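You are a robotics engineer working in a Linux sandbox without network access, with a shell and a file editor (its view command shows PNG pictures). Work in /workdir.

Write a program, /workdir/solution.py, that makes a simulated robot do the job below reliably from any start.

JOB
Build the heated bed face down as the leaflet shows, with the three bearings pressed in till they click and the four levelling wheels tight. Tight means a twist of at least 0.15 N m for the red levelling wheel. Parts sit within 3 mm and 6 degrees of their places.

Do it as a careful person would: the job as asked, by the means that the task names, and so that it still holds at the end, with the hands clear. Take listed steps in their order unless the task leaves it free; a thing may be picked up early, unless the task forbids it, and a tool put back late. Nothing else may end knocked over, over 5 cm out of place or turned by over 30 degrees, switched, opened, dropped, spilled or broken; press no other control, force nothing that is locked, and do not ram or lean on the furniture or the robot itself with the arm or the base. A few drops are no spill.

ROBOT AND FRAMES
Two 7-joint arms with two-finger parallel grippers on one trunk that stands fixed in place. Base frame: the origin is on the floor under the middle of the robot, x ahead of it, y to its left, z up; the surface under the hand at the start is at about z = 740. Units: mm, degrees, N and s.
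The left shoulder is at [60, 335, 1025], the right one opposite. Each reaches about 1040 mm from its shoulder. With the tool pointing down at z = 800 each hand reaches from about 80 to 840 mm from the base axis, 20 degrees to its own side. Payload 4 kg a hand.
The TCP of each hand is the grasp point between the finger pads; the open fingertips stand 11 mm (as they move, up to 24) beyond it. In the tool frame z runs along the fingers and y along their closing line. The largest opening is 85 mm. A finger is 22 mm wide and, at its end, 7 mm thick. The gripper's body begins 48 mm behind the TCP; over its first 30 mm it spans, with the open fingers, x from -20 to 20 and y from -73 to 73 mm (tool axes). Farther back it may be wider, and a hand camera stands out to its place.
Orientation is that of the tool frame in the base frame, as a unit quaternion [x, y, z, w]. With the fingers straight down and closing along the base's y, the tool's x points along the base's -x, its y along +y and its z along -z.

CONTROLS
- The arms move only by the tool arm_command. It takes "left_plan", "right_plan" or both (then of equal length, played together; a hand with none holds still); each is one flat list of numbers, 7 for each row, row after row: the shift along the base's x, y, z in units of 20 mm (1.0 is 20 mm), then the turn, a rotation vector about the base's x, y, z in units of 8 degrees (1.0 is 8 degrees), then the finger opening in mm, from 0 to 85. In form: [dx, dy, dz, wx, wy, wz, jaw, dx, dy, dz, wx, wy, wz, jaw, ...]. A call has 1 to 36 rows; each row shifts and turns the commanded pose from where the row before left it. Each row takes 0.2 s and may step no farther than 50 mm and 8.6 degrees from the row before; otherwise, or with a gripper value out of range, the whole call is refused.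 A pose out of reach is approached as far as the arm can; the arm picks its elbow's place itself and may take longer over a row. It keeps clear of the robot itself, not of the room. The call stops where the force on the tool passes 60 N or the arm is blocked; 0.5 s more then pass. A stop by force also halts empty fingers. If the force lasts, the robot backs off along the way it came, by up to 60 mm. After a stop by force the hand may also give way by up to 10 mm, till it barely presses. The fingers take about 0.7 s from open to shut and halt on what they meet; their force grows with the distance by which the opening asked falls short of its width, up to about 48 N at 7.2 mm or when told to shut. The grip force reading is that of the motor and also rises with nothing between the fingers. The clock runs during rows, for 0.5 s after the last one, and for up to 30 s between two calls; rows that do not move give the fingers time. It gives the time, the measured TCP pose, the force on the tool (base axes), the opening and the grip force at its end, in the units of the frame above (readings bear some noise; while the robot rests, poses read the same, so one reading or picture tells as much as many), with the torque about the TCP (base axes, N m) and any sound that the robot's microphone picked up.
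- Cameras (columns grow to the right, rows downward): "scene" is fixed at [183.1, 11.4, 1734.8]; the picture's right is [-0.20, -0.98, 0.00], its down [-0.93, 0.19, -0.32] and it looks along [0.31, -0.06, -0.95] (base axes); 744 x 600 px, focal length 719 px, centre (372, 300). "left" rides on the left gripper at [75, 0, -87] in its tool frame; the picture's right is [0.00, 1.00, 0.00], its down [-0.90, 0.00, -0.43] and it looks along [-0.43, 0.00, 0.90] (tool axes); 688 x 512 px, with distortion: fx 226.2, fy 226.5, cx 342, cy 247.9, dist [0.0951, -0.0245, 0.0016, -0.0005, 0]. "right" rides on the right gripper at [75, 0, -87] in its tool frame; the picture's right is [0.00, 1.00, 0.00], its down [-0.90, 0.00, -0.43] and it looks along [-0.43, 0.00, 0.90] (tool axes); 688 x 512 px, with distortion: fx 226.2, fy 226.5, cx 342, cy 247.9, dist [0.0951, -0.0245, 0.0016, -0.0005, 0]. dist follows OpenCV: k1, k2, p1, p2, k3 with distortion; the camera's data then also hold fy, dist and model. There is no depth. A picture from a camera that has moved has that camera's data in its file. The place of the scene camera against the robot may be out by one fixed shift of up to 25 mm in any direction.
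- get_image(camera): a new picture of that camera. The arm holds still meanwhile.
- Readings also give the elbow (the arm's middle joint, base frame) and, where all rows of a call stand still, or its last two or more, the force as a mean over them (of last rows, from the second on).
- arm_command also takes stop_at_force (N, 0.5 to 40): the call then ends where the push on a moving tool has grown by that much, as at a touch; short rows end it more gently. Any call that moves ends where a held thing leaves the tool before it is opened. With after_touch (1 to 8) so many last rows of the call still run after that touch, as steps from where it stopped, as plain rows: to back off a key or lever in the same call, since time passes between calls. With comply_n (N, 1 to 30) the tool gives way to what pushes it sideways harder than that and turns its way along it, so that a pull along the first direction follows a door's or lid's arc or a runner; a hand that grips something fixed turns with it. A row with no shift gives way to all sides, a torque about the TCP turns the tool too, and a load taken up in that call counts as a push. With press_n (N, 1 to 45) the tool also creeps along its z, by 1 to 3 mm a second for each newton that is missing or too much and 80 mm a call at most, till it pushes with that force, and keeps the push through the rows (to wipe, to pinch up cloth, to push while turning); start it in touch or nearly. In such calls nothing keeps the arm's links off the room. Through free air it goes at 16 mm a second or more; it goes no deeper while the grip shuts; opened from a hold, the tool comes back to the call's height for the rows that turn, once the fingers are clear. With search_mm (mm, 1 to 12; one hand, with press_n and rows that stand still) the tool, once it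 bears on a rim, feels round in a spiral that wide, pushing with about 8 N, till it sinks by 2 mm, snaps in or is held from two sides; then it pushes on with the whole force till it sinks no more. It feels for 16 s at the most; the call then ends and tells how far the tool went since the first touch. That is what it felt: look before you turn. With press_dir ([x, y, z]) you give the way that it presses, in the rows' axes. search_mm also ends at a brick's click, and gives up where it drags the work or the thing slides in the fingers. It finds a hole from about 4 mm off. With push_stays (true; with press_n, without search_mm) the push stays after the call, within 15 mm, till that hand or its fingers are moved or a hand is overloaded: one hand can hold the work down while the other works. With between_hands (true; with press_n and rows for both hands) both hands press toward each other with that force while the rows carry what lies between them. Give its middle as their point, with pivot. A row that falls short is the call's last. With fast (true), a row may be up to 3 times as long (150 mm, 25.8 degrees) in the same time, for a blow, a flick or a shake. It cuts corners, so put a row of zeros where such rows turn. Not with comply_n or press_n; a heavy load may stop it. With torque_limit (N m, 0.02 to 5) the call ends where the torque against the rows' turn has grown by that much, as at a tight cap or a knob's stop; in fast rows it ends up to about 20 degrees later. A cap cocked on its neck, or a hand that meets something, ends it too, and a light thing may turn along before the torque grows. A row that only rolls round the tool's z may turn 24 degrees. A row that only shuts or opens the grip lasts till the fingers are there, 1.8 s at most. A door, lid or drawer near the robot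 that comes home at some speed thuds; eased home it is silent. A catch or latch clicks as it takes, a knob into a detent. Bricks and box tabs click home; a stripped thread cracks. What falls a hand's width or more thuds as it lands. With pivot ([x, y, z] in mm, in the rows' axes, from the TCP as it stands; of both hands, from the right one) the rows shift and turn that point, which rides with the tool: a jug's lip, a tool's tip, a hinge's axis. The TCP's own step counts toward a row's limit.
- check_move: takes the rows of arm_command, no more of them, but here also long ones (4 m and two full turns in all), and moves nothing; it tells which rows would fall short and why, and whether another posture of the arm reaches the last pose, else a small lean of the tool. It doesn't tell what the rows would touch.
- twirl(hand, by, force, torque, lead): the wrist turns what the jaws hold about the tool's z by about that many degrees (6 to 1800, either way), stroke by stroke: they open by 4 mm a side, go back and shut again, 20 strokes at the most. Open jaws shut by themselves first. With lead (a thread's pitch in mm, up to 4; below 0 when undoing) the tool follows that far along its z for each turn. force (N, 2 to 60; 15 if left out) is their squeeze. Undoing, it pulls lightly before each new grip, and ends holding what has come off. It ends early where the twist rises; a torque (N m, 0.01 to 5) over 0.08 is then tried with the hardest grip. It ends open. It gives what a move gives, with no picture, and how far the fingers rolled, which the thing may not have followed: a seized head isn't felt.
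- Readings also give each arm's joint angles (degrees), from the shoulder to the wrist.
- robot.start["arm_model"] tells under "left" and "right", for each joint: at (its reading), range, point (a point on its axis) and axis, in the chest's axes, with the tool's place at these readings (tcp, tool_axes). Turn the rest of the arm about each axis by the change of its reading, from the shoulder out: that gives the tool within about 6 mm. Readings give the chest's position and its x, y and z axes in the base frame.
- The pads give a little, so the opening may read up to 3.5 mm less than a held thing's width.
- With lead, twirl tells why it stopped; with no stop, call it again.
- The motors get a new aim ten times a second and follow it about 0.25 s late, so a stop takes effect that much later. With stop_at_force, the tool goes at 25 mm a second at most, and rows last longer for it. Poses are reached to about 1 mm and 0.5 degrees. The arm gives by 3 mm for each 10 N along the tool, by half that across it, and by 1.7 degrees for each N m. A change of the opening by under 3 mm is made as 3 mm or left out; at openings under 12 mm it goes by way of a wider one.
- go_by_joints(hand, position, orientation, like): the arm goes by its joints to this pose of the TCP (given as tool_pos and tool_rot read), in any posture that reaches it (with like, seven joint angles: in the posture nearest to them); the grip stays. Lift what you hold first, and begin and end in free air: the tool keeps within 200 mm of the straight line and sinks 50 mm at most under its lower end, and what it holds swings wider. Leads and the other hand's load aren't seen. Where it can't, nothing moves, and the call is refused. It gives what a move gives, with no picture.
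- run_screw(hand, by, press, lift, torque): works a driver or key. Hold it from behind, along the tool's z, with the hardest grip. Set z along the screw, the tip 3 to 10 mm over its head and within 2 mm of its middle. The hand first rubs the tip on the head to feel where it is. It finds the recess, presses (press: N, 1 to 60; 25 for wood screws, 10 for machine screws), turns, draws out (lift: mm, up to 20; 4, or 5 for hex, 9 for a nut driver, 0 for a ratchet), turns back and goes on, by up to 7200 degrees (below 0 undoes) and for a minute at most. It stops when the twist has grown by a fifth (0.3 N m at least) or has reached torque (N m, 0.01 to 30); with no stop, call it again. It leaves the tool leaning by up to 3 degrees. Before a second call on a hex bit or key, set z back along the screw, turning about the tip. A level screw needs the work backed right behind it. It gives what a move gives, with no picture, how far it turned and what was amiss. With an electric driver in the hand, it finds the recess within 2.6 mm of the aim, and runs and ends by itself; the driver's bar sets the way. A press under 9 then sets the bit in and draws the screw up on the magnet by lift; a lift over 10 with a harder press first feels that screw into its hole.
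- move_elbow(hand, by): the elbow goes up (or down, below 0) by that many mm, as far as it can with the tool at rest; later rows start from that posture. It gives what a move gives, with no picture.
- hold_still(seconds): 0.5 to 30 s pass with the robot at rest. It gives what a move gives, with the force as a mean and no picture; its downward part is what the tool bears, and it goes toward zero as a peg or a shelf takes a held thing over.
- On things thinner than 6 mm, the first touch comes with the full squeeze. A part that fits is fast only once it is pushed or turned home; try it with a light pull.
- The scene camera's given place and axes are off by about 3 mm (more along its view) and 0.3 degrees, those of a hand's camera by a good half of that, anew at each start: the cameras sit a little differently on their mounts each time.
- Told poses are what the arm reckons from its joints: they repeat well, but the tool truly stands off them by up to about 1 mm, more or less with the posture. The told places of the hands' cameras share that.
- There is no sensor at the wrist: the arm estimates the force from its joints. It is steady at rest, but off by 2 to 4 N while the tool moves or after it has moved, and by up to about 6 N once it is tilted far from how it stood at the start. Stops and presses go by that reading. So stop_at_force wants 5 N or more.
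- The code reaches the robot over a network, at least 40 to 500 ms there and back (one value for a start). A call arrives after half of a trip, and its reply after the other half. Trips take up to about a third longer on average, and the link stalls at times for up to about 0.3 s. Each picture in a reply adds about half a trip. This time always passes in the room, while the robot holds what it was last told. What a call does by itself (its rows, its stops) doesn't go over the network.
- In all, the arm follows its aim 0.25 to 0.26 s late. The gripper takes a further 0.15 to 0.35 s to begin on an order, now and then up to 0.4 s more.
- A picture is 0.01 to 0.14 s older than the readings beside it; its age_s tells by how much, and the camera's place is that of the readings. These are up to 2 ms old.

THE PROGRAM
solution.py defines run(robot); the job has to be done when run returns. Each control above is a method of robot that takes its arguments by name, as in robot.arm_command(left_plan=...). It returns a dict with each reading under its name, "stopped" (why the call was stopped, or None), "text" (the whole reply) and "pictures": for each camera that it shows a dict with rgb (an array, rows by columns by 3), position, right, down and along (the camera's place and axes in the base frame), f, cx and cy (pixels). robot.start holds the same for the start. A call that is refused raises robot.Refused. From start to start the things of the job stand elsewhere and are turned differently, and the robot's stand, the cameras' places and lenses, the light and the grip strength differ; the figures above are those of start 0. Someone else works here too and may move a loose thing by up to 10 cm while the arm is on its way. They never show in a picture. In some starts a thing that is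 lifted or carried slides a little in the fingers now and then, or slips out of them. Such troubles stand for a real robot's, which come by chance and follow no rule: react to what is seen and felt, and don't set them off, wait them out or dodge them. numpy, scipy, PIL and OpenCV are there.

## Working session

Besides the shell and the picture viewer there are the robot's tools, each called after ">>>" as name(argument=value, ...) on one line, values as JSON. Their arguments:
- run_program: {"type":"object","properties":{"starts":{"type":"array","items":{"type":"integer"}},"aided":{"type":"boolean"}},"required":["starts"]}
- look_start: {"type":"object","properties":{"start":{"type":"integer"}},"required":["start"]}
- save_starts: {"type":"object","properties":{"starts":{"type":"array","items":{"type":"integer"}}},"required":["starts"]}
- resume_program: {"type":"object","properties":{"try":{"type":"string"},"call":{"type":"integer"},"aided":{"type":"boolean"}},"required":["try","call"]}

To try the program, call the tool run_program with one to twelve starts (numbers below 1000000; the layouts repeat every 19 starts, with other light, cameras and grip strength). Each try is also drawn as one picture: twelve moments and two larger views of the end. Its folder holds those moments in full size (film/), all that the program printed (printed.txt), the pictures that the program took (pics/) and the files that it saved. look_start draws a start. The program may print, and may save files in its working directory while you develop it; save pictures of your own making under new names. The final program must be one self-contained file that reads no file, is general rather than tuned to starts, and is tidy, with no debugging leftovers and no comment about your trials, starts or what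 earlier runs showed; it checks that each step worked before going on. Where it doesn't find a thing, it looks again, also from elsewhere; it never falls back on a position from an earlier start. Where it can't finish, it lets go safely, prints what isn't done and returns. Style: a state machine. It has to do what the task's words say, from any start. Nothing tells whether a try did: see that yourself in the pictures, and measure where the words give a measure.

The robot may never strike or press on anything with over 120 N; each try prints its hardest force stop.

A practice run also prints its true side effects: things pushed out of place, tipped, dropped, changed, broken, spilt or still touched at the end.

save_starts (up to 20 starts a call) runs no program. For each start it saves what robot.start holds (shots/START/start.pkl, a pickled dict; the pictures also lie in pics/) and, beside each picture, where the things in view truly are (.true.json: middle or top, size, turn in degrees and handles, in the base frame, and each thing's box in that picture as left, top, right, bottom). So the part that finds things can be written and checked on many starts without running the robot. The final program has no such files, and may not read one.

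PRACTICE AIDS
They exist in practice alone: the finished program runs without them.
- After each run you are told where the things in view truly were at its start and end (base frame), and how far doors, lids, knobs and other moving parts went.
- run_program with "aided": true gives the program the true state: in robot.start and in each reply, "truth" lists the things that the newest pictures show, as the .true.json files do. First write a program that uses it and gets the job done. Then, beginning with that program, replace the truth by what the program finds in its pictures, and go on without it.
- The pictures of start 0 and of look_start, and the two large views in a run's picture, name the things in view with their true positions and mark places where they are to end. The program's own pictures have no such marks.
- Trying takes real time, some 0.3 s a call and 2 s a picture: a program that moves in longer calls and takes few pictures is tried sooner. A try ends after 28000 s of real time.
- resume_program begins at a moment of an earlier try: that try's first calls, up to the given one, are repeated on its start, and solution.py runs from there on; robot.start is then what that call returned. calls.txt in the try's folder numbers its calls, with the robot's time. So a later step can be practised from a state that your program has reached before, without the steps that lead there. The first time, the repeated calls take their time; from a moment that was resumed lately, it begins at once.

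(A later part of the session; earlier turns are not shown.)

```bash
cd /workdir/dev && cat p5_bench.py && cat p8_job.py && cat lib.py
```

```text
# ---------------------------------------------------------------- what lies where

CELL = 2.0
CHART_CORNER = np.array([180.0, -660.0])
CHART_SHAPE = (660, 420)
HUB = np.array([540.0, 0.0, BENCH])
HUB_RADIUS = 170.0


class Setback(Exception):
    """A step did not work out; it may be tried again after another look."""


def cells_of(points):
    return (np.asarray(points)[..., :2] - CHART_CORNER) / CELL


def cell_index(points):
    cells = np.clip(np.round(cells_of(points)).astype(int), 0, np.array(CHART_SHAPE[::-1]) - 1)
    return cells[..., 1], cells[..., 0]


def footprints(solids):
    return filled([cells_of(solid) for solid in solids], CHART_SHAPE)


def distance_from(mask):
    return np.minimum(cv2.distanceTransform((~mask).view(np.uint8), cv2.DIST_L2, 3), 1000) * CELL


def outline_of(points):
    return cv2.convexHull(np.asarray(points)[:, :2].astype(np.float32))


class Relief:
    """For each place and height over the bench: how far it is, sideways, from anything that stands as high."""

    def __init__(self, solids):
        heights = np.zeros(CHART_SHAPE)
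        for solid in sorted(solids, key=lambda solid: solid[:, 2].max()):
            heights[footprints([solid])] = solid[:, 2].max() - BENCH
        self.gaps = np.stack([distance_from(heights > level) for level in np.arange(0, 64, 2.0)])

    def clearance(self, points):
        levels = np.clip((points[:, 2] - BENCH - 0.5) // 2, 0, len(self.gaps) - 1).astype(int)
        return float(self.gaps[(levels, *cell_index(points))].min())


class Thing:
    """One part. Its place is in the frame of its base (a hand, the plate, the tray), or else in the robot's."""

    def __init__(self, shape, place, base=None):
        self.shape, self.place, self.base = shape, place, base
        self.seen_in, self.astray = None, False
        self.searches, self.missed_at, self.blocked_yaws = 0, [], []

    @property
    def pose(self):
        return self.base.pose * self.place if self.base else self.place

    def bodies(self):
        return [self.pose(body) for body in self.shape.bodies]

    def rest_on(self, base, pose):
        self.base, self.place = base, base.pose.inverse() * pose if base else pose

    def lose(self):
        """It is somewhere near its last place, but nobody knows where or which side up."""
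        self.rest_on(None, self.pose.levelled(BENCH))
        self.shape, self.astray = self.shape.upright, True

    def odds(self, place):
        """How likely it is to lie there: near its last place, and not where it was sought in vain."""
        return np.exp(-apart(place, self.pose.p) / 400) * 0.6 ** sum(apart(place, missed) < 12 for missed in self.missed_at)


def plate_zone(pose, margin):
    """The room that the plate and its bracket take up."""
    edge = 75 + margin
    return [pose(box(-edge, edge, -edge, edge, 0, 0)), pose(box(-82 - margin, -42 + margin, 70, 100 + margin, 0, 0))]


class Bench:
    """What is known about the things on the bench."""

    def __init__(self):
        self.plate, self.things, self.fitted = None, [], {}
        self.mat, self.bare = np.zeros((2, *CHART_SHAPE), bool)
        self.off_mat, self.foreign = np.zeros((2, *CHART_SHAPE), np.float32)

    def loose(self, shape=None):
        return [thing for thing in self.things
                if shape in (None, thing.shape.upright) and thing not in self.fitted.values() and not isinstance(thing.base, Arm)]

    def astray(self):
        return [thing for thing in self.things if thing.astray]

    def lies_well(self, thing):
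        """Whether it stands upright on the bench itself, clear of the other things."""
        others = footprints([body for other in self.things + [self.plate] if other is not thing for body in other.bodies()])
        level = not thing.shape.tipped and not thing.pose.lean.any() and thing.pose.p[2] == BENCH
        return level and not (grown(others, 2) & footprints(thing.bodies())).any()

    def open_seats(self, seats):
        return [seat for seat in seats if seat not in self.fitted]

    def relief(self, without=None):
        things = [thing for thing in self.things + [self.plate] if thing is not without and not isinstance(thing.base, Arm)]
        return Relief([body for thing in things for body in thing.bodies()])

    def masked(self, view, things):
        """The pixels that these things, and whatever the hands hold, fill in the picture."""
        things = list(things) + [thing for thing in self.things if isinstance(thing.base, Arm)]
        return view.cover([body for thing in things for body in thing.bodies()], 2)

    def built(self):
        return [self.plate, *self.fitted.values()]

    def chart_mat(self, views):
        """Marks where the pictures show the cutting mat or the bare bench; anywhere else something foreign may stand."""
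        grid = np.stack(np.meshgrid(np.arange(CHART_SHAPE[1]), np.arange(CHART_SHAPE[0])), -1) * CELL + CHART_CORNER
        grid = np.dstack([grid, np.full(CHART_SHAPE, BENCH)])
        wood = np.zeros(CHART_SHAPE)
        for view in views:
            pixels = view.project(grid)
            shown = view.open_to(pixels) & (np.linalg.norm(grid - view.camera.p, axis=2) < 480)
            self.mat |= shown & (view.sample(view.layer("mat"), pixels) > 0.5)
            wood += shown * (view.sample(view.layer("wood"), pixels) - 0.55)
        self.bare |= wood > 0
        under = grown(footprints([body for thing in self.things + [self.plate] for body in thing.bodies()]), 6)
        self.mat = grown(shrunk(self.mat | under, 3), 3)
        self.off_mat = distance_from(grown(shrunk(self.mat, 35), 35))
        unknown = ~self.mat & ~self.bare & (grid[..., 0] > HUB[0] - HUB_RADIUS)
        self.foreign = ramp(distance_from(shrunk(unknown, 3)), 18, 9)

    def take_stock(self, views):
        """Finds the plate and all loose parts in the pictures; gives the names of what is missing."""
        if self.fitted:
            missing = [] if any(self.see_plate(view) for view in views) else [PLATE.name]
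        else:
            poses = vote(views, PLATE, HUB + [80, 0, 0], 320, [view.hidden for view in views])
            if not poses:
                return [PLATE.name]
            missing, self.plate = [], Thing(PLATE, poses[0])
        masks = [self.masked(view, self.built()) for view in views]
        for shape in LOOSE_SHAPES:
            things = self.loose(shape)
            wanted = shape.count - sum(thing.shape is shape and thing not in things for thing in self.things)
            poses = vote(views, shape, HUB + [80, 0, 0], 480, masks)[:wanted] if wanted else []
            missing += [shape.name] * (wanted - len(poses))
            while things and poses:
                thing, pose = min(itertools.product(things, poses), key=lambda pair: apart(pair[0].pose.p, pair[1].p))
                things.remove(thing)
                poses.remove(pose)
                # From afar, a wheel that has fallen looks the same either side up.
                thing.shape, thing.astray = shape, thing.astray and shape is WHEEL and thing.searches < 3
                thing.rest_on(None, like(pose, thing.pose, shape))
            for thing in things if shape.grip else []:
                thing.lose()
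            for pose in poses:
                self.things.append(Thing(shape, pose))
                if shape is TRAY:
                    self.things += [Thing(BEARING, pocket, self.things[-1]) for pocket in TRAY_POCKETS]
        self.chart_mat(views)
        return missing

    def observe(self, view):
        """Brings the loose things near the camera up to date; one may have been moved since it was last seen."""
        hidden = self.masked(view, self.built())
        strays = []
        for thing in self.loose():
            if thing.base is None and thing.shape is not BEARING and not thing.astray and apart(thing.pose.p, view.camera.p) < 240:
                sighting = judged(view, thing.shape, thing.pose, hidden)
                if sighting.merit > 0.45:
                    thing.place, thing.seen_in = sighting.pose, view
                else:
                    strays.append(thing)
        for thing in strays:
            others = [other for other in self.loose(thing.shape) if other is not thing]
            for sighting in search(view, thing.shape, hidden, thing.pose.p, 130):
                if sighting.merit > 0.45 and all(apart(sighting.pose.p, other.pose.p) > 14 for other in others):
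                    dbg('  stray', thing.shape.name, thing.pose.p, '->', sighting.pose.p, sighting.merit)
                    thing.place, thing.seen_in = like(sighting.pose, thing.pose, thing.shape), view
                    break

    def silhouettes(self, views, shape):
        """The part's colour in the pictures, without its known fellows and the screws."""
        carriage = next(other for other in self.things if other.shape is CARRIAGE)
        whites = [body for other in [carriage] + self.loose(TRAY) for body in other.bodies()]
        fellows = [other for other in self.things if other.shape is shape and not other.astray]
        sheet, *screws = self.plate.bodies()
        for view in views if shape.colour in ("pale", "grey") else []:
            cells = cell_index(view.ground(np.stack(np.meshgrid(*map(np.arange, view.size)), -1), BENCH))
            wood = (self.off_mat[cells] > 0) & (shape.colour == "pale")
            white = view.cover(whites, 2) & ~view.cover([carriage.pose(solid) for solid in CARRIAGE.solids[1:]])
            view.single_out(shape.colour, view.cover([sheet], 2), white | wood)
        return Silhouettes(shape, views, [self.masked(view, fellows) | view.cover(screws, 1) for view in views], self.floor)

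    def floor(self, points):
        """The height of the plate, or of the bench beside it."""
        return BENCH + PLATE_TOP * (np.abs(self.plate.pose.inverse()(points)[..., :2]).max(-1) < PLATE.high[0])

    def homes(self, shape):
        """The poses into which a falling part is guided: its open seats, and the tray's pockets."""
        pockets = [tray.pose * pocket for tray in self.loose(TRAY) for pocket in TRAY_POCKETS if shape is BEARING]
        return pockets + [self.plate.pose * seat.place for seat in self.open_seats(SEATS) if seat.shape is shape and shape is not PAD]

    def fit_plate(self, view, guess, hidden):
        """Fits the plate's print and edges, leaving out what the parts on it would hide."""
        for reaches in ((6, 4, 2.5), (2.5, 1.5)):
            on_it = [guess(thing.place(body)) for thing in self.things if thing.base is self.plate for body in thing.shape.bodies]
            sighting = fit(view, PLATE, guess, (6, 6, 1.0, 0.05, 0.05, 5), reaches, hidden | view.cover(on_it, 2))
            guess = sighting.pose.levelled(BENCH)
        dbg('  plate', sighting.pose.p, 'moved', sighting.pose.p - self.plate.pose.p, 'yaw %.2f %.2f' % (sighting.pose.yaw, sighting.pose.yaw - self.plate.pose.yaw), 'sup %.2f' % sighting.support, sighting.count, sighting.spread[[0, 1, 2, 5]])
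        return sighting

    def see_plate(self, view, hidden=None):
        """Follows the plate from where it last lay; gives its pose as this picture shows it, or None."""
        before = self.plate.pose
        hidden = self.masked(view, []) | (view.hidden if hidden is None else hidden)
        sighting = self.fit_plate(view, before, hidden)
        if sighting.support < 0.7:
            guesses = guess_by_marks(view, PLATE, before.p, 130, before.yaw + np.arange(-60, 61, 3.0), hidden, BENCH)
            sighting = max((self.fit_plate(view, guess, hidden) for guess in guesses), key=lambda s: s.support ** 3 * s.count)
            if sighting.support < 0.88 or sighting.count < 90:
                return None
        if sighting.count < 40 or sighting.spread[:2].max() > 0.6:
            return None
        self.plate.place = sighting.pose.levelled(BENCH)
        return sighting.pose

    def see_seat(self, view, plate, seat):
        """Where a part has to go. The holders are the carriage's, which has a little play on the screws."""
        if seat.shape is not BEARING:
            return plate * seat.place
        hidden = self.masked(view, [thing for thing in self.things if thing.shape is BEARING])
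        sighting = fit(view, CARRIAGE, plate * CARRIAGE_SEAT.place, (0.6, 0.6, 0.2, 0.01, 0.01, 0.4), (2.5, 1.5), hidden)
        dbg('  carriage', (plate.inverse() * sighting.pose).p, wrap(sighting.pose.yaw - plate.yaw), sighting.support, sighting.count)
        return sighting.pose * CARRIAGE_SEAT.place.inverse() * seat.place


def like(pose, earlier, shape):
    """Of the poses that look the same, the one turned least from an earlier one."""
    return min((pose * Pose([0, 0, 0], spin(angle)) for angle in shape.turns()), key=lambda p: abs(wrap(p.yaw - earlier.yaw)))


# ---------------------------------------------------------------- the job

SURVEY = [[(500, 210, 985, 0), (670, 210, 985, 0)], [(440, 120, 950, 40), (600, 60, 930, 90), (690, 160, 920, 10)]]
MOST_SETBACKS = 12
MOST_STEPS = 150
CALIBRATION = [(25, 70, 45, 0), (95, 35, -45, 0), (165, 85, 0, 45), (235, 70, -45, 0), (305, 35, 45, 15)]


class Builder:
    """The state machine. Each state does one piece of work, checks it, and gives the state that comes next."""

    def __init__(self, robot):
        self.robot = robot
        self.bench = Bench()
        self.hands = Hands(robot, self.bench)
        self.arms = self.hands.arms
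        self.tight = set()
        self.step, self.setbacks = None, 0

    def run(self):
        state = self.start
        state = resumed(self, state)  # dbg(
        for _ in range(MOST_STEPS):
            if state not in (self.empty_hands, self.recover, self.look_again, self.retrieve):
                self.step = state
            checkpoint(self, state)  # dbg(
            try:
                state = state()
            except Moved as moved:
                dbg('MOVED', moved)
                state = self.empty_hands
            except (Setback, self.robot.Refused) as trouble:
                print("Setback:", trouble)
                dbg('SETBACK', trouble)
                self.setbacks += 1
                state = self.recover
            if state is None or self.setbacks > MOST_SETBACKS:
                break
        self.withdraw()

    def start(self):
        for arm in self.arms:
            self.hands.go(arm, self.hands.parking(arm))
            arm.parked = True
        return self.survey

    def look_round(self):
        """Takes stock of the bench; gives the names of the things that are not seen standing there."""
        views = []
        for tour in SURVEY:
            for arm in self.arms:
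                for x, y, z, yaw in tour:
                    self.hands.travel(arm, Stance([x, y * arm.side, z], yaw * arm.side), jaw=85)
                    views.append(arm.look())
            missing = self.bench.take_stock(views)
            dbg('STOCK', missing, [(t.shape.name, t.pose.p[:2].round().tolist()) for t in self.bench.loose()])
            if not missing:
                break
        return missing

    def survey(self):
        missing = self.look_round()
        if missing:
            raise Setback("not found: " + ", ".join(missing))
        return self.make_room

    def make_room(self):
        """Draws the plate to where the hands can work on it, after clearing its way."""
        goal = workplace(self.bench, self.arms)
        blocking = [thing for thing in in_the_way(self.bench, goal) if thing.shape.grip]
        dbg('ROOM', self.bench.plate.pose.p, goal.p, [t.shape.name for t in blocking])
        if blocking:
            sweep = np.vstack([plate_zone(pose, 8)[0] for pose in (self.bench.plate.pose, goal)])
            self.hands.set_aside(blocking[0], [sweep] + plate_zone(goal, 10))
        elif apart(goal.p, self.bench.plate.pose.p) > 8:
            self.hands.drag_plate(goal)
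        else:
            return self.lay_pads if self.bench.fitted else self.calibrate_cameras
        return self.make_room

    def calibrate_cameras(self):
        for arm in sorted(self.arms, key=lambda arm: arm.parked):
            centre, views = self.bench.plate.pose.p, []
            for roll, ahead, aside, higher in CALIBRATION:
                yaw = bearing_of(centre - arm.shoulder) + arm.side * roll
                p = at_height(centre + heading(yaw) * ahead + heading(yaw + 90) * aside, CRUISE + higher)
                p = p + unit(at_height(arm.shoulder - p, 0)) * max(0.0, 20 - arm.spare_reach(p))
                self.hands.travel(arm, inward(Stance(p, yaw), arm), jaw=85)
                views.append(arm.look())
                self.hands.see_plate(arm, views[-1])
            mount, pose, support = calibrate(views, self.bench.plate.pose)
            dbg('MOUNT', arm.name, mount, pose.p, pose.yaw, support)
            if support < 0.7 or np.abs(mount[:3]).max() > 7:
                raise Setback("the pictures of the plate do not agree")
            arm.mount, self.bench.plate.place = mount, pose
        return self.lay_pads

    def fit_one(self, seats, then):
        """Fits one more part to these seats, or first brings it within reach; goes on when all are filled."""
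        seats = self.bench.open_seats(seats)
        if not seats:
            return then
        delivery = best_delivery(self.bench, self.arms, seats)
        if delivery:
            arm, thing, grasp, seat = delivery
            self.hands.pick(arm, thing, grasp)
            self.hands.fit_part(arm, seat)
        elif all(arm.spare_reach(self.bench.plate.pose(seats[0].place.p)) < 15 for arm in self.arms):
            return self.make_room
        else:
            thing = min(self.bench.loose(seats[0].shape), key=lambda thing: (thing.base is not None, apart(thing.pose.p, HUB)))
            self.hands.set_aside(thing, plate_zone(self.bench.plate.pose, 10))
        return self.step

    def lay_pads(self):
        return self.fit_one(PAD_SEATS, then=self.hang_bracket)

    def hang_bracket(self):
        return self.fit_one([BRACKET_SEAT], then=self.stack_spacers)

    def stack_spacers(self):
        return self.fit_one(SPACER_SEATS, then=self.lower_carriage)

    def lower_carriage(self):
        return self.fit_one([CARRIAGE_SEAT], then=self.press_bearings)

    def press_bearings(self):
        return self.fit_one(BEARING_SEATS, then=self.start_wheels)

    def start_wheels(self):
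        return self.fit_one(WHEEL_SEATS, then=self.clamp_bracket)

    def pin_plate(self, seats):
        """Has one hand hold the plate; gives the other hand and the one of these seats that it is to work on."""
        relief = Relief([body for thing in self.bench.loose() for body in thing.bodies()])
        options = [(*best_holding(self.bench, relief, self.arms, self.bench.plate.pose, seat, self.hands.holding), seat) for seat in seats]
        cost, way, seat = min(options, key=lambda option: option[0])
        dbg('  holding cost', cost)
        if cost == np.inf:
            raise Setback("the hands cannot both reach the plate")
        if way != self.hands.holding:
            self.hands.hold_plate(*way)
        return self.hands.other(self.hands.holder), seat

    def clamp_bracket(self):
        """The bracket swings freely until its wheel is tight, so that wheel comes first, and a look at the bracket."""
        arm, seat = self.pin_plate(WHEEL_SEATS[:1])
        if seat not in self.tight:
            self.hands.tighten_wheel(arm, seat)
            self.tight.add(seat)
        if abs(self.hands.bracket_skew(arm)) < 3.2:
            return self.tighten_wheels
        self.tight.remove(seat)
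        self.hands.loosen_wheel(arm, seat)
        return self.square_bracket

    def square_bracket(self):
        tail = self.bench.fitted[BRACKET_SEAT].pose(BRACKET_TAIL)
        arm = max(self.arms, key=lambda arm: min(arm.spare_reach(tail), 30) - 20 * (arm is self.hands.holder))
        if arm is self.hands.holder:
            self.hands.let_plate_go()
        self.setbacks += 1
        for _ in range(3):
            if abs(self.hands.bracket_skew(arm)) < 2:
                break
            self.hands.swing_bracket(arm)
        return self.clamp_bracket

    def tighten_wheels(self):
        seats = [seat for seat in WHEEL_SEATS if seat not in self.tight]
        if not seats:
            return None
        arm, seat = self.pin_plate(seats)
        self.hands.tighten_wheel(arm, seat)
        self.tight.add(seat)
        return self.tighten_wheels

    def empty_hands(self):
        for arm in self.arms:
            if arm.load:
                self.hands.put_down(arm, plate_zone(self.bench.plate.pose, 10))
        return self.retrieve

    def recover(self):
        self.hands.let_plate_go()
        self.empty_hands()
        return self.retrieve if self.bench.astray() else self.look_again

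    def look_again(self):
        self.look_round()
        return self.retrieve

    def retrieve(self):
        """Finds a part that has fallen or was knocked, and stands it on free mat unless it lies well."""
        if not self.bench.astray():
            return self.step
        thing = self.bench.astray()[0]
        if not self.hands.locate(thing):
            self.setbacks += 1
            return self.look_again
        if self.hands.fell_home(thing):
            return self.retrieve
        handy = (thing.shape is BEARING and not thing.pose.lean.any()
                 and any(cost < 4 for arm in self.arms for cost, _ in ranked_grasps(self.bench, arm, thing)))
        if (handy or self.bench.lies_well(thing)) and not thing.blocked_yaws:
            thing.astray = False
        else:
            self.hands.set_aside(thing, plate_zone(self.bench.plate.pose, 10))
        return self.retrieve

    def withdraw(self):
        """Lets go of everything, takes the hands away and says what is not done."""
        steps = [self.hands.let_plate_go, self.empty_hands] + [functools.partial(self.hands.park, arm) for arm in self.arms]
        for step in steps:
            try:
                step()
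            except (Moved, Setback, self.robot.Refused) as trouble:
                print("While withdrawing:", trouble)
        undone = [f"a {seat.shape.name} is not fitted" for seat in self.bench.open_seats(SEATS)]
        undone += ["a wheel is not tight" for seat in WHEEL_SEATS if seat not in self.tight]
        print("Not done: " + "; ".join(undone) if undone else "The heated bed is built.")


def run(robot):
    robot = Log(robot)  # dbg(
    Builder(robot).run()
import glob,pickle,json,sys,os
def dbg(*a): pass
for f in sorted(glob.glob('/workdir/dev/p[0-9]_*.py')): exec(compile(open(f).read(),f,'exec'),globals())
np.set_printoptions(precision=2,suppress=True,linewidth=200)
def readlog(path):
    out=[]
    with open(path,'rb') as f:
        while True:
            try: out.append(pickle.load(f))
            except EOFError: return out
def save(name,rgb): cv2.imwrite(name,np.ascontiguousarray(np.clip(rgb,0,255).astype(np.uint8)[:,:,::-1]))
def truth(i):
    T={}
    for c in ['scene','left','right']:
        for t in json.load(open(f'/workdir/shots/{i}/pics/000_{c}.true.json'))['things']:
            T[(t['name'],tuple(t['centre']))]=t
    return [T[k] for k in sorted(T)]
def tile(ims,n):
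    h=max(i.shape[0] for i in ims); w=max(i.shape[1] for i in ims)
    ims=[np.pad(np.clip(i,0,255).astype(np.uint8),((0,h-i.shape[0]),(0,w-i.shape[1]),(0,0))) for i in ims]
    while len(ims)%n: ims.append(np.zeros_like(ims[0]))
    return np.vstack([np.hstack(ims[k:k+n]) for k in range(0,len(ims),n)])
class Run:
        s.L=readlog(path+'/log.pkl'); s.gains={h:white_balance(s.L[0][2]['pictures'][h]['rgb']) if h in s.L[0][2].get('pictures',{}) else np.ones(3) for h in ('left','right')}
        s.mount={'left':np.zeros(6),'right':np.zeros(6)}
        if os.path.exists(path+'/state.pkl'):
            st=pickle.load(open(path+'/state.pkl','rb')); s.mount=st['mount']; s.gains=st['gains']
        s.pics=[i for i,(n,k,d) in enumerate(s.L) if n=='get_image']
    def view(s,i):
        n,k,d=s.L[i]; h=k['camera']; j=i
        while h+'_grip_width' not in s.L[j][2]: j-=1
        return View(d['pictures'][h],s.L[j][2][h+'_grip_width'],s.mount[h],s.gains[h])
    def truth(s,i,name): return [t for t in s.L[i][2]['truth'] if name in t['name']]
def overlay(v,shape,pose,size=None,zoom=4,gain=1.3,hidden=None):
    E=[(shape.marks,None)] if len(shape.marks) else []
    if shape.colour: E.append((outline(v,shape,pose),shape.colour))
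    allp=v.project(pose(np.vstack([e[:,:3] for e,_ in E]))); c=(allp.min(0)+allp.max(0))/2
    if size is None: size=int((allp.max(0)-allp.min(0)).max()+16)
    zoom=zoom if zoom<20 else zoom/size
    o=np.round(c-size/2); M=np.array([[zoom,0,-o[0]*zoom],[0,zoom,-o[1]*zoom]])
    im=cv2.warpAffine(np.clip(v.rgb*gain,0,255),M,(int(size*zoom),)*2,flags=cv2.INTER_CUBIC)
    for e,col in E:
        seen,found,px,n=find_edges(v,carried(pose,e),1.5,col,hidden); q=v.project(pose(e[:,:3]))
        for s_,f,p,qq in zip(seen,found,px,q):
            if s_: cv2.circle(im,tuple(np.round((qq-o)*zoom).astype(int).tolist()),1,(255,255,0) if f and np.linalg.norm(p-qq)<0.8 else (255,0,255),-1)
    return im
def rect(v,pose,z,x0,x1,y0,y1,s=10,grid=5,gain=1.3):
    xs=np.arange(x0,x1,1/s); ys=np.arange(y1,y0,-1/s); X,Y=np.meshgrid(xs,ys)
    px=v.project(pose(np.stack([X,Y,X*0+z],-1))).astype(np.float32)
    im=np.clip(cv2.remap(v.rgb,px[...,0],px[...,1],cv2.INTER_CUBIC)*gain,0,255)
    for x in np.arange(np.ceil(x0/grid)*grid,x1,grid):
        for y in np.arange(np.ceil(y0/grid)*grid,y1,grid):
            cv2.circle(im,(int(round((x-x0)*s)),int(round((y1-y)*s))),2 if x==0 or y==0 else 1,(255,0,0) if x==0 or y==0 else (255,255,0),-1)
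    return im
def wire(v,solids,pose,c,size,zoom,gain=1.5):
    o=np.round(v.project(pose(c))-size/2); M=np.array([[zoom,0,-o[0]*zoom],[0,zoom,-o[1]*zoom]],float)
    im=cv2.warpAffine(np.clip(v.rgb*gain,0,255),M,(int(size*zoom),)*2,flags=cv2.INTER_CUBIC)
    for s in solids:
        q=np.round((v.project(pose(s))-o)*zoom).astype(int)
        if len(s)==8:
            for i in range(8):
                for b in (1,2,4):
                    if not i&b: cv2.line(im,tuple(q[i].tolist()),tuple(q[i|b].tolist()),(255,255,0),1)
        else:
            for p in q: cv2.circle(im,tuple(p.tolist()),1,(255,255,0),-1)
    return im
```

```bash
cd /workdir/dev && cat p7_hands.py
```

```text
# ---------------------------------------------------------------- what the hands can do

SQUEEZE = 8.0
WHEEL_OPENING = 50.0
WHEEL_TWIST = 0.36
STROKE = 319.0
BRACKET_TAIL = np.array([0.0, 37.0, 9.0])
PROBES = [np.zeros(3)] * 2 + [radius * heading(angle) for radius, first, step in ((0.8, 0, 60), (1.6, 0, 45))
                              for angle in sorted(np.arange(first, 360, step), key=lambda a: a % 180)]
BEARING_PROBES = [np.array([across, along, 0.0]) for across, along in
                  ((0, 0), (0, 1.2), (0, -1.2), (1.6, 0), (-1.6, 0), (0, 1.6), (0, -1.6), (3, 0), (-3, 0), (0, 0))]


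class Moved(Exception):
    """A thing is not where it was planned for; the step has to be planned anew."""


def inward(stance, arm):
    """The nearest stance over the middle of the mat, where the hand can turn without meeting anything tall."""
    offset = at_height(stance.p - HUB, 0)
    p = stance.p - offset * max(0.0, 1 - HUB_RADIUS / max(np.linalg.norm(offset), 1.0))
    return Stance(p, np.clip(stance.yaw, *arm.yaw_range(p)), stance.lean)


class Hands:
    """The two arms and the moves that they make on the bench."""

    def __init__(self, robot, bench):
        self.robot, self.bench = robot, bench
        self.arms = [Arm(robot, "left"), Arm(robot, "right")]
        self.holder = self.holding = None

    def other(self, arm):
        return self.arms[arm is self.arms[0]]

    # ---- getting about

    def move(self, arm, *goals, **options):
        """Like Arm.move, but a load that has left the fingers is a setback."""
        arrived = arm.move(*goals, **options)
        if arm.load and (arm.width < arm.jaw + 2.5 or "left the tool" in str(arm.reply["stopped"])):
            self.give_up(arm, arm.load, "slipped out of the fingers")
        return arrived

    def give_up(self, arm, thing, why):
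        """Opens the fingers on a thing that has to be looked for again."""
        arm.load = None
        thing.lose()
        arm.grip(max(arm.jaw, arm.width + 12))
        raise Setback(f"the {thing.shape.name} {why}")

    def go(self, arm, *goals, **options):
        if not self.move(arm, *goals, **options):
            raise Setback(f"the {arm.name} arm was stopped on its way")

    def rise(self, arm, jaw=None):
        """Lifts to travelling height. After a push the arm's aim lies under the tool, which takes a second lift."""
        top = arm.aim.at(max(arm.aim.p[2], CRUISE))
        if not self.move(arm, top, step=20, jaw=jaw):
            self.go(arm, top, step=20)

    def travel(self, arm, goal, jaw=None):
        """Lifts clear of everything, crosses by the middle of the mat and comes down to the goal."""
        if self.other(arm) is not self.holder:
            self.park(self.other(arm))
        arm.parked = False
        self.cross(arm, goal, jaw)

    def cross(self, arm, goal, jaw=None):
        if arm.aim.p[2] < CRUISE - 3:
            self.rise(arm)
        start, above = arm.aim, goal.at(max(goal.p[2], CRUISE))
        path = [above]
        if apart(start.p, goal.p) > 130 or abs(start.yaw - goal.yaw) > 25:
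            path = [inward(start, arm), inward(above, arm), above]
        self.go(arm, *path, jaw=jaw)
        if goal.p[2] < above.p[2]:
            self.go(arm, goal, step=15)

    def parking(self, arm):
        return Stance([400.0, 420.0 * arm.side, 1060.0], 30.0 * arm.side)

    def park(self, arm):
        if not arm.parked:
            self.cross(arm, self.parking(arm))
            arm.parked = True

    def steer(self, arm, goal):
        """Brings the tool over the goal as closely as the arm can."""
        self.go(arm, goal, step=10)
        for _ in range(3):
            miss = at_height(arm.measured.p - goal.p, 0)
            if np.linalg.norm(miss) < 0.35:
                break
            self.go(arm, arm.aim.shifted(-miss))

    def lookout(self, arm, stance):
        """Above the stance, with the camera as nearly over that place as the arm and the room allow."""
        for shift in (50, 25):
            above = stance.at(CRUISE).shifted(heading(stance.yaw) * shift)
            if not stance.lean.round().any() and arm.can_take(above) and self.bench.off_mat[cell_index(above.p)] < 10:
                return above
        return stance.at(CRUISE)

    # ---- looking

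    def see_plate(self, arm, view):
        """The plate's pose as this hand sees it; if it is not found, the hand looks again from higher up."""
        for height in (0, 60, 130):
            if height:
                self.go(arm, inward(arm.aim.at(CRUISE + height), arm))
                view = arm.look()
            hidden = view.hidden
            if self.holder and self.holder is not arm:
                hidden = hidden | view.cover([self.holder.pose(solid) for solid in gripper_solids(0.0)], 4)
            pose = self.bench.see_plate(view, hidden)
            if pose:
                return pose
        raise Setback("the plate is not to be seen")

    def find(self, arm, thing):
        """Looks at a loose thing from where the hand is, and from higher up if it is not there."""
        subject, before, low = thing.base or thing, thing.pose, arm.aim
        for height in (0, 110):
            if height:
                self.go(arm, inward(arm.aim.at(CRUISE + height), arm))
            view = arm.look()
            self.bench.observe(view)
            if subject.seen_in is view:
                dbg('  found', thing.shape.name, thing.pose.p, 'shift', thing.pose.p - before.p, 'yaw %.1f' % thing.pose.yaw)
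                turned = abs(wrap(thing.pose.yaw - before.yaw)) if thing.shape.period else 0.0
                if apart(thing.pose.p, before.p) > 12 or turned > 10:
                    raise Moved(thing.shape.name)
                if height:
                    self.go(arm, low)
                return
        if subject is thing:
            thing.lose()
        raise Setback(f"the {subject.shape.name} is not where it was")

    def over_mat(self, arm, stance):
        """The stance, drawn toward the hub as far as the arm's reach and the mat's edge ask."""
        for part in np.linspace(0, 1, 16):
            nearer = stance.shifted(part * at_height(HUB - stance.p, 0))
            if arm.can_take(nearer) and self.bench.off_mat[cell_index(nearer.p)] < 10:
                break
        return nearer

    def look_from_all_sides(self, site, height):
        tours = []
        for arm in self.arms:
            for yaw in np.linspace(*arm.yaw_range(site), 14)[1:-1]:
                wished = [Stance(at_height(site + ahead * heading(yaw) + aside * heading(yaw + 90), CRUISE + height), yaw)
                          for ahead, aside in np.array([(-60, 70), (-60, -70), (55, -60), (55, 60)]) * (1 + height / 250) + (60, 0)]
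                tour = [self.over_mat(arm, stance) for stance in wished]
                cost = sum(apart(a.p, b.p) for a, b in zip(wished, tour)) + abs(yaw - arm.aim.yaw) / 4 + 60 * arm.parked
                tours.append((cost if all(map(arm.can_take, tour)) else np.inf, arm, tour))
        _, arm, tour = min(tours, key=lambda option: option[0])
        self.travel(arm, tour[0], jaw=85)
        views = [arm.look()]
        for stance in tour[1:]:
            self.go(arm, stance)
            views.append(arm.look())
        return views

    def locate(self, thing):
        """Looks for a thing that is astray, first from high up and then closely; tells whether it was found."""
        shape = thing.shape.upright
        site = thing.pose.p + 120 * (thing.searches > 1) * heading(137 * thing.searches)
        for height, radius in ((110, 200), (0, 28)):
            views = self.look_from_all_sides(site, height)
            for view in views[:2] if apart(site, self.bench.plate.pose.p) < 150 else []:
                self.bench.see_plate(view)
            finds = self.bench.silhouettes(views, shape).finds(site, radius, self.bench.homes(shape))
            finds = [(merit * thing.odds(pose.p), rest, pose) for merit, rest, pose in finds if merit > (0.15 if height else 0.2)]
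            dbg('LOCATE', thing.shape.name, height, site, 'match %.2f' % max([f[0] for f in finds], default=0), [(t['centre'], t['yaw'], t['tilt']) for t in self.robot.truth or [] if thing.shape.name in t['name']])
            if not finds:
                thing.searches += 1
                thing.missed_at += [site] * (height == 0)
                return False
            _, rest, pose = max(finds, key=lambda find: find[0])
            site = rest.middle(pose)
        if np.linalg.norm(pose.lean) < 8:
            # An upright wheel stands on its boss, which lifts its disc by 3 mm.
            if rest is WHEEL and site[2] - self.bench.floor(site) < WHEEL.height / 2 - 1.5:
                rest = WHEEL_UPTURNED
            dbg('  located', rest.name, site, 'tipped', rest.tipped)
            pose = Pose(site - spin(pose.yaw) @ (rest.low + rest.high) / 2, spin(pose.yaw))
            pose = pose.levelled(BENCH if site[2] - rest.height / 2 < BENCH + 2 else pose.p[2])
        thing.shape, thing.searches = rest, 0
        thing.rest_on(None, pose)
        return True

    def see_load(self, arm, view, freedom):
        """The load's place in the tool's frame, as fitted to the picture."""
        sighting = fit(view, arm.load.shape, view.tool * arm.load.place, freedom, (4, 3, 2, 1.5), frame=view.tool.R)
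        return view.tool.inverse() * sighting.pose, sighting.support

    # ---- taking and leaving

    def pick(self, arm, thing, grasp, exactly=True):
        shape = thing.shape
        dbg('PICK', shape.name, arm.name, thing.pose.p, 'lean', thing.pose.lean, 'grasp', grasp.yaw, grasp.lean, grasp.along, grasp.skew)
        self.travel(arm, self.lookout(arm, grasp.stance(arm, thing.pose)), jaw=grasp.opening)
        if not thing.astray and (shape is not BEARING or thing.base):
            self.find(arm, thing)
        stance = grasp.stance(arm, thing.pose)
        self.go(arm, stance.at(max(stance.p[2] + 30, BENCH + 68)), step=25)
        self.move(arm, stance, step=5, stop_at_force=10)
        if arm.measured.p[2] - stance.p[2] > (max(2.5, shape.height - grasp.grip.tip[2] - 6) if thing.astray else 2.5):
            thing.blocked_yaws.append(stance.yaw)
            self.give_up(arm, thing, "cannot be reached round")
        widest = grasp.opening - 4 if grasp.skew or thing.astray else grasp.grip.width + 2.5
        if not grasp.grip.width - 4.5 < arm.grip(grasp.grip.width - SQUEEZE) < widest:
            dbg('  width', arm.width)
            thing.missed_at.append(thing.pose.p)
            self.give_up(arm, thing, "is not between the fingers")
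        arm.load, thing.missed_at, thing.blocked_yaws = thing, [], []
        thing.rest_on(arm, thing.pose)
        if shape is BEARING:
            thing.place.p[1] = 0.0
        elif exactly:
            self.see_grip(arm, arm.look())
        self.rise(arm)

    def see_grip(self, arm, view):
        """Closing fingers centre and straighten a part; along them, the look from above still has a say."""
        thing = arm.load
        seen, support = self.see_load(arm, view, (1.5, 2, 0.01, 0.01, 0.01, 3 if thing.shape.period else 0.01))
        dbg('  grip w', arm.width, 'held', thing.place.p, seen.p, 'turn', turn_vector(seen.R @ thing.place.R.T), 'sup %.2f' % support)
        if abs(seen.p[0] - thing.place.p[0]) > 3.0 or support < 0.4:
            self.give_up(arm, thing, "does not sit well in the fingers")
        arm.as_gripped = seen
        thing.place = Pose([0.3 * thing.place.p[0] + 0.7 * seen.p[0], seen.p[1], thing.place.p[2]], seen.R)

    def release(self, arm, base, pose, by=8.0):
        thing, arm.load = arm.load, None
        arm.grip(max(arm.width, thing.shape.grip.width) + by)
        thing.rest_on(base, pose)
        return thing

    def put_down(self, arm, keep_free):
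        """Sets the load down on free mat. One that had tipped over rocks upright when it is let go, and a bearing may
        roll, so these are looked for again. An upturned wheel is righted in two quarter turns."""
        stance = free_spot(self.bench, self.arms, arm, keep_free)
        dbg('PUT DOWN', arm.load.shape.name, stance.p, stance.yaw, stance.lean)
        self.travel(arm, stance.shifted(24 * UP))
        if self.move(arm, stance.shifted(8 * UP), step=5, stop_at_force=8):
            self.move(arm, stance.shifted(-3 * UP), step=2, stop_at_force=6)
        dbg('  down', arm.measured.p - stance.p, arm.reply[arm.name + '_joint angles'])
        shape, middle = arm.load.shape, arm.load.shape.middle(arm.load.pose)
        thing = self.release(arm, None, arm.load.pose.levelled(BENCH), by=12)
        thing.astray = thing.astray and shape is WHEEL
        if shape.tipped or shape is BEARING:
            thing.lose()
        self.rise(arm)
        if shape is WHEEL_UPTURNED:
            thing.shape, thing.place = WHEEL_ON_RIM, Pose(at_height(middle, BENCH), spin(stance.yaw))
            self.set_aside(thing, keep_free)

    def set_aside(self, thing, keep_free):
        """Carries a thing that is in the way, or out of upright reach, to a better spot."""
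        options = [(cost + 0.5 * arm.parked, arm, grasp) for arm in self.arms
                   for cost, grasp in ranked_grasps(self.bench, arm, thing, leaning=True)[:1]]
        if not options:
            raise Setback(f"no hand reaches the {thing.shape.name}")
        _, arm, grasp = min(options, key=lambda option: option[0])
        self.pick(arm, thing, grasp, exactly=False)
        self.put_down(arm, keep_free)

    def drag_plate(self, goal):
        """Pinches one of the plate's screws and slides the plate over the mat."""
        plate, options = self.bench.plate, []
        relief = Relief([body for thing in self.bench.loose() for body in thing.bodies()])
        height = 28 if self.bench.fitted else 9
        bare = [screw for screw, seat in zip(SCREWS, WHEEL_SEATS) if seat not in self.bench.fitted]
        for arm, screw, yaw in itertools.product(self.arms, bare, range(0, 360, 30)):
            ends = [arm.stance_for(Pose(pose(screw) + (height + finger_reach(5)) * UP, spin(yaw) @ TOOL_DOWN)) for pose in (plate.pose, goal)]
            cost = sum(stance_cost(self.bench, relief, arm, stance, 26) for stance in ends) + abs(ends[0].yaw - ends[1].yaw)
            ahead = np.dot(unit(plate.pose(screw) - plate.pose.p), unit(goal.p - plate.pose.p))
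            options.append((cost - ahead + 0.5 * arm.parked + apart(ends[0].pose(CAMERA_AT), plate.pose.p) / 100, arm, screw, ends[0]))
        cost, arm, screw, stance = min(options, key=lambda option: option[0])
        if cost == np.inf:
            raise Setback("no hand reaches a screw of the plate")
        dbg('DRAG', arm.name, screw, stance.p, stance.yaw, 'to', goal.p)
        self.travel(arm, stance.at(CRUISE), jaw=26)
        pose = self.see_plate(arm, arm.look())
        if apart(pose(screw), stance.p) > 12:
            raise Moved(PLATE.name)
        stance = Stance(at_height(pose(screw), stance.p[2]), stance.yaw)
        self.go(arm, stance.at(CRUISE))
        self.go(arm, stance, step=5, stop_at_force=10)
        arm.grip(0)
        self.move(arm, Stance(at_height(goal(screw), stance.p[2]), stance.yaw), step=5, stop_at_force=12)
        plate.place = plate.place.moved(at_height(arm.measured.p - stance.p, 0))
        arm.grip(22)
        self.rise(arm)
        self.see_plate(arm, arm.look())

    # ---- fitting parts

    def follow_load(self, arm, view):
        """A load may slide down in the fingers; the picture tells by how much since it was gripped."""
        thing = arm.load
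        believed, thing.place = thing.place, arm.as_gripped
        seen, support = self.see_load(arm, view, (0.05, 0.3, 3, 0.01, 0.01, 0.01))
        slide = (seen.p - arm.as_gripped.p) * UP * (support > 0.5 and seen.p[2] - arm.as_gripped.p[2] > 1.3)
        dbg('  slide', seen.p - arm.as_gripped.p, 'sup %.2f' % support, 'TAKEN' * bool(slide.any()))
        thing.place, arm.as_gripped = believed.moved(slide), arm.as_gripped.moved(slide)
        if thing.shape is CARRIAGE:
            thing.place, _ = self.see_load(arm, view, (1, 1, 1, 1, 1, 1))

    def bring_in(self, arm, seat):
        """Lowers the load onto its seat, feeling round for the way in. A bearing may ride on a lip or an end wall of its
        holder: each step that brings it lower is kept, and from a lip it rolls the last bit by itself."""
        thing, clicks = arm.load, arm.clicks
        cost, angle = best_landing(self.bench, self.bench.relief(), arm, thing.shape, thing.place, seat)
        if cost == np.inf:
            raise Moved(PLATE.name)
        goal = landing(arm, thing.place, self.bench.plate.pose * seat.place, angle)
        hover = max(seat.rise + 5, 14)
        probes, enough = (BEARING_PROBES, 1.4) if thing.shape is BEARING else (PROBES, max(seat.rise - 6, 1.7))
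        centre, lowest = np.zeros(3), np.inf
        self.travel(arm, goal.shifted(hover * UP))
        for probe in probes:
            view = arm.look()
            if thing.shape is not BEARING:
                self.follow_load(arm, view)
            goal = landing(arm, thing.place, self.bench.see_seat(view, self.see_plate(arm, view), seat), angle)
            if np.linalg.norm(goal.p + hover * UP - arm.aim.p) > 6:
                if not arm.can_take(goal):
                    raise Moved(PLATE.name)
                self.travel(arm, goal.shifted(hover * UP))
                continue
            self.steer(arm, goal.shifted(spin(goal.yaw) @ (centre + probe) + (seat.rise + 1.5) * UP))
            miss = arm.measured.p - goal.p  # dbg(
            if self.move(arm, arm.aim.at(goal.p[2] + max(seat.rise - 4, 0)), step=1, stop_at_force=6) and seat.rise > 4:
                self.move(arm, arm.aim.at(goal.p[2]), step=3, stop_at_force=8)
            dbg('  probe', probe[:2], 'miss', miss[:2], (arm.measured.p - goal.p)[:2], 'left %.2f of %.1f' % (arm.measured.p[2] - goal.p[2], seat.rise), 'F', arm.force)
            left = arm.measured.p[2] - goal.p[2]
            if left < (4.6 if probe is BEARING_PROBES[-1] else enough) or arm.clicks > clicks:
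                return
            if thing.shape is BEARING and left < lowest - 0.6:
                centre, lowest = centre + probe, left
            self.go(arm, arm.aim.at(goal.p[2] + hover), step=10)
        raise Setback(f"the {thing.shape.name} does not find its seat")

    def ease_off(self, arm):
        """After a push the arm's aim lies deep under the tool; one long lift takes that back."""
        arm.move(arm.aim.shifted(44 * UP))
        arm.aim = arm.measured

    def press_bearing(self, arm, seat):
        """Presses a bearing that lies in its holder; tells whether it clicked. The arm yields outward, so the push leans inward."""
        clicks, over = arm.clicks, self.bench.plate.pose * seat.place
        stances = [arm.stance_for(Pose(over.p + (BEARING.height + finger_reach(0)) * UP, spin(over.yaw + yaw) @ TOOL_DOWN))
                   for yaw in BEARING.grip.turns]
        stance = min(stances, key=lambda stance: abs(stance.yaw - arm.aim.yaw))
        self.travel(arm, stance.shifted(8 * UP), jaw=0)
        self.move(arm, stance.shifted(-2 * UP), step=2, stop_at_force=6)
        dbg('  tips touch', arm.measured.p - stance.p)
        way = unit(0.13 * unit(at_height(arm.shoulder - stance.p, 0)) - UP)
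        for force in (36, 45):
            if arm.clicks == clicks:
                self.move(arm, arm.aim, rest=5, press_n=force, press_dir=way.tolist())
                dbg('  press', force, arm.measured.p - stance.p, arm.force)
        if arm.clicks == clicks:
            arm.move(arm.aim.shifted(-3 * UP), step=1, rest=3)
        self.ease_off(arm)
        self.rise(arm, jaw=40)
        return arm.clicks > clicks

    def inspect(self, arm):
        """A picture from over where the hand is, and the plate's pose in it."""
        self.rise(arm)
        self.go(arm, self.lookout(arm, arm.aim))
        view = arm.look()
        return view, self.see_plate(arm, view)

    def fit_part(self, arm, seat):
        """Puts the load on its seat, lets go and checks that it sits there."""
        dbg('FIT', seat.shape.name, seat.place.p, arm.name)
        clicks = arm.clicks
        self.bring_in(arm, seat)
        self.bench.fitted[seat] = self.release(arm, self.bench.plate, self.bench.plate.pose * seat.place)
        view, plate = self.inspect(arm)
        if seat.shape is BEARING:
            done = arm.clicks > clicks or self.press_bearing(arm, seat)
            dbg('  clicked', done)
        else:
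            done = sits(view, seat.shape, plate * seat.place)
        if not done:
            self.give_up(arm, self.bench.fitted.pop(seat), "does not sit in its place")

    def fell_home(self, thing):
        """Whether a thing that was astray lies on a seat of its own; if so, it counts as fitted. A pad may ride on a rib."""
        for seat in self.bench.open_seats([seat for seat in SEATS if seat.shape is not PAD]):
            offset = (self.bench.plate.pose * seat.place).inverse() * thing.pose
            skew = abs(wrap(offset.yaw, seat.shape.period)) if seat.shape.period else 0.0
            if seat.shape is thing.shape and np.all(np.abs(offset.p) < (1.8, 1.8, 3)) and skew < 5 and not thing.pose.lean.any():
                arm = max(self.arms, key=lambda arm: min(arm.spare_reach(thing.pose.p), 30) - 10 * arm.parked)
                if seat.shape is not BEARING or self.press_bearing(arm, seat):
                    self.bench.fitted[seat], thing.astray = thing, False
                    thing.rest_on(self.bench.plate, self.bench.plate.pose * seat.place)
                    return True
        return False

    def bracket_skew(self, arm):
        """How far the bracket is turned about its screw, seen with the camera over its tail."""
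        seat = self.bench.plate.pose * BRACKET_SEAT.place
        stance = arm.stance_for(Pose(at_height(seat.p, CRUISE), spin(seat.yaw - 90) @ TOOL_DOWN))
        low, high = arm.yaw_range(stance.p)
        self.travel(arm, Stance(stance.p, np.clip(stance.yaw, low + 8, high - 8)), jaw=70)
        view = arm.look()
        seat = self.see_plate(arm, view) * BRACKET_SEAT.place
        bracket = self.bench.fitted[BRACKET_SEAT]
        hidden = self.bench.masked(view, [thing for thing in self.bench.fitted.values() if thing is not bracket])
        skew = max(range(-30, 121, 3), key=lambda yaw: colour_match(view, BRACKET, seat.moved(by=yaw * UP), hidden)[0])
        sighting = fit(view, BRACKET, seat.moved(by=skew * UP), (0.5, 0.5, 0.3, 0.01, 0.01, 5), hidden=hidden)
        dbg('  bracket', skew, wrap(sighting.pose.yaw - seat.yaw), (seat.inverse() * sighting.pose).p, sighting.support, sighting.count, sighting.spread[5], [t['yaw'] for t in self.robot.truth or [] if 'plate' in t['name'] or 'bracket' in t['name']])
        if sighting.support < 0.4:
            raise Setback("the cable bracket is not to be seen")
        bracket.place = BRACKET_SEAT.place.moved(by=wrap(sighting.pose.yaw - seat.yaw) * UP)
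        return bracket.place.yaw

    def swing_bracket(self, arm):
        """Pinches the bracket's tail and swings it about its screw until it is square to the plate."""
        now, square = self.bench.fitted[BRACKET_SEAT].pose, self.bench.plate.pose * BRACKET_SEAT.place
        grips = [Pose(BRACKET_TAIL + finger_reach(20) * UP, spin(yaw) @ TOOL_DOWN) for yaw in BRACKET.grip.turns]
        paths = [[arm.stance_for(square.moved(by=skew * UP) * grip) for skew in np.linspace(wrap(now.yaw - square.yaw), 0, 6)] for grip in grips]
        paths = [path for path in paths if all(map(arm.can_take, path)) and abs(path[0].yaw - path[-1].yaw) < 180]
        if not paths:
            raise Setback("no hand reaches the cable bracket")
        path = min(paths, key=lambda path: abs(path[0].yaw - arm.aim.yaw))
        self.travel(arm, path[0].shifted(36 * UP), jaw=32)
        self.go(arm, path[0], step=4, stop_at_force=8)
        arm.grip(15)
        self.move(arm, *path[1:], step=3, stop_at_force=10)
        arm.grip(30)
        self.rise(arm)

    # ---- tightening

    def hold_plate(self, arm, *way):
        """Pins the plate to the mat, so that it does not spin with a wheel."""
        self.let_plate_go()
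        plate = self.bench.plate
        yaw = holding_stance(arm, plate.pose, *way).yaw
        self.travel(arm, self.lookout(arm, Stance(plate.pose.p, np.clip(yaw, *arm.yaw_range(plate.pose.p)))), jaw=60)
        self.see_plate(arm, arm.look())
        stance = holding_stance(arm, plate.pose, *way)
        if not arm.can_take(stance):
            raise Moved(PLATE.name)
        dbg('HOLD', arm.name, way, stance.p, stance.yaw)
        self.travel(arm, stance.shifted(12 * UP), jaw=0)
        self.move(arm, stance.shifted(-6 * UP), step=1.5, stop_at_force=6)
        dbg('  touch', arm.measured.p - stance.p)
        if abs(arm.measured.p[2] - stance.p[2]) > 4.5:
            raise Setback("the holding hand did not find the plate")
        self.holder, self.holding = arm, (arm, *way)
        self.move(arm, arm.aim, rest=4, press_n=11, press_dir=[0, 0, -1], push_stays=True)

    def let_plate_go(self):
        if self.holder:
            arm = self.holder
            self.park(self.other(arm))
            self.holder = self.holding = None
            self.ease_off(arm)

    def grip_wheel(self, arm, jaw):
        if arm.grip(jaw) < WHEEL.grip.width - 3.5:
            arm.grip(WHEEL_OPENING)
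            raise Setback("the fingers did not close on the wheel")
        return arm.width

    def pull_tight(self, arm):
        """Turns the wheel on in small steps with the hardest grip, till the twist rises or the fingers ride up its
        knurls. The twist reading wanders, so only what falls away on letting go tells whether the wheel is tight."""
        arm.roll(-8)
        idle, narrowest = arm.twist, self.grip_wheel(arm, 0)
        for _ in range(10):
            arm.roll(-5)
            narrowest = min(narrowest, arm.width)
            riding = arm.width > narrowest + 0.6
            dbg('    twist', round(arm.twist - idle, 2), arm.width)
            if riding or arm.twist - idle > WHEEL_TWIST:
                break
        loaded = arm.twist
        arm.grip(WHEEL_OPENING)
        dbg('  pulled', round(loaded - idle, 2), round(loaded - arm.twist, 2), riding)
        return loaded - arm.twist > (0.3 if riding else 0.78) * WHEEL_TWIST

    def reach_round_wheel(self, arm, seat):
        """Brings the open fingers round a wheel, with the wrist wound back for a full stroke."""
        wheel = self.bench.fitted[seat]
        yaw = arm.yaw_range(wheel.pose.p)[1] - 8
        self.travel(arm, self.lookout(arm, Stance(wheel.pose.p, yaw)), jaw=WHEEL_OPENING)
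        view = arm.look()
        sighting = judged(view, WHEEL, wheel.pose, view.hidden)
        dbg('TURN', seat.place.p, arm.name, sighting.pose.p - wheel.pose.p, sighting.merit)
        if sighting.merit < 0.5 or apart(sighting.pose.p, wheel.pose.p) > 8:
            raise Setback("the wheel is not where it was")
        top = Stance(at_height(sighting.pose.p, BENCH + 33 + finger_reach(WHEEL.grip.width)), yaw)
        self.go(arm, top.at(CRUISE))
        self.steer(arm, top.shifted(14 * UP))
        self.go(arm, top, step=3, stop_at_force=8)
        return top

    def tighten_wheel(self, arm, seat):
        """Runs a wheel down its screw in long strokes of the wrist and pulls it tight."""
        top = self.reach_round_wheel(arm, seat)
        for _ in range(10):
            width = self.grip_wheel(arm, WHEEL.grip.width - 5)
            free = arm.roll(top.yaw - STROKE - arm.aim.yaw, lead=1.5, torque_limit=0.3) and abs(arm.width - width) < 0.3
            dbg('  stroke', round(top.yaw - arm.measured.yaw), arm.force, arm.twist)
            arm.grip(WHEEL_OPENING)
            arm.roll(top.yaw - arm.aim.yaw)
            self.steer(arm, top)
            if not free and self.pull_tight(arm):
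                self.bench.fitted[seat].place = Pose(at_height(seat.place.p, WHEEL_SEATED))
                return
        raise Setback("the wheel does not come tight")

    def loosen_wheel(self, arm, seat):
        self.reach_round_wheel(arm, seat)
        arm.roll(-150)
        self.grip_wheel(arm, WHEEL.grip.width - SQUEEZE)
        arm.roll(150)
        arm.grip(WHEEL_OPENING)
        self.rise(arm)
```

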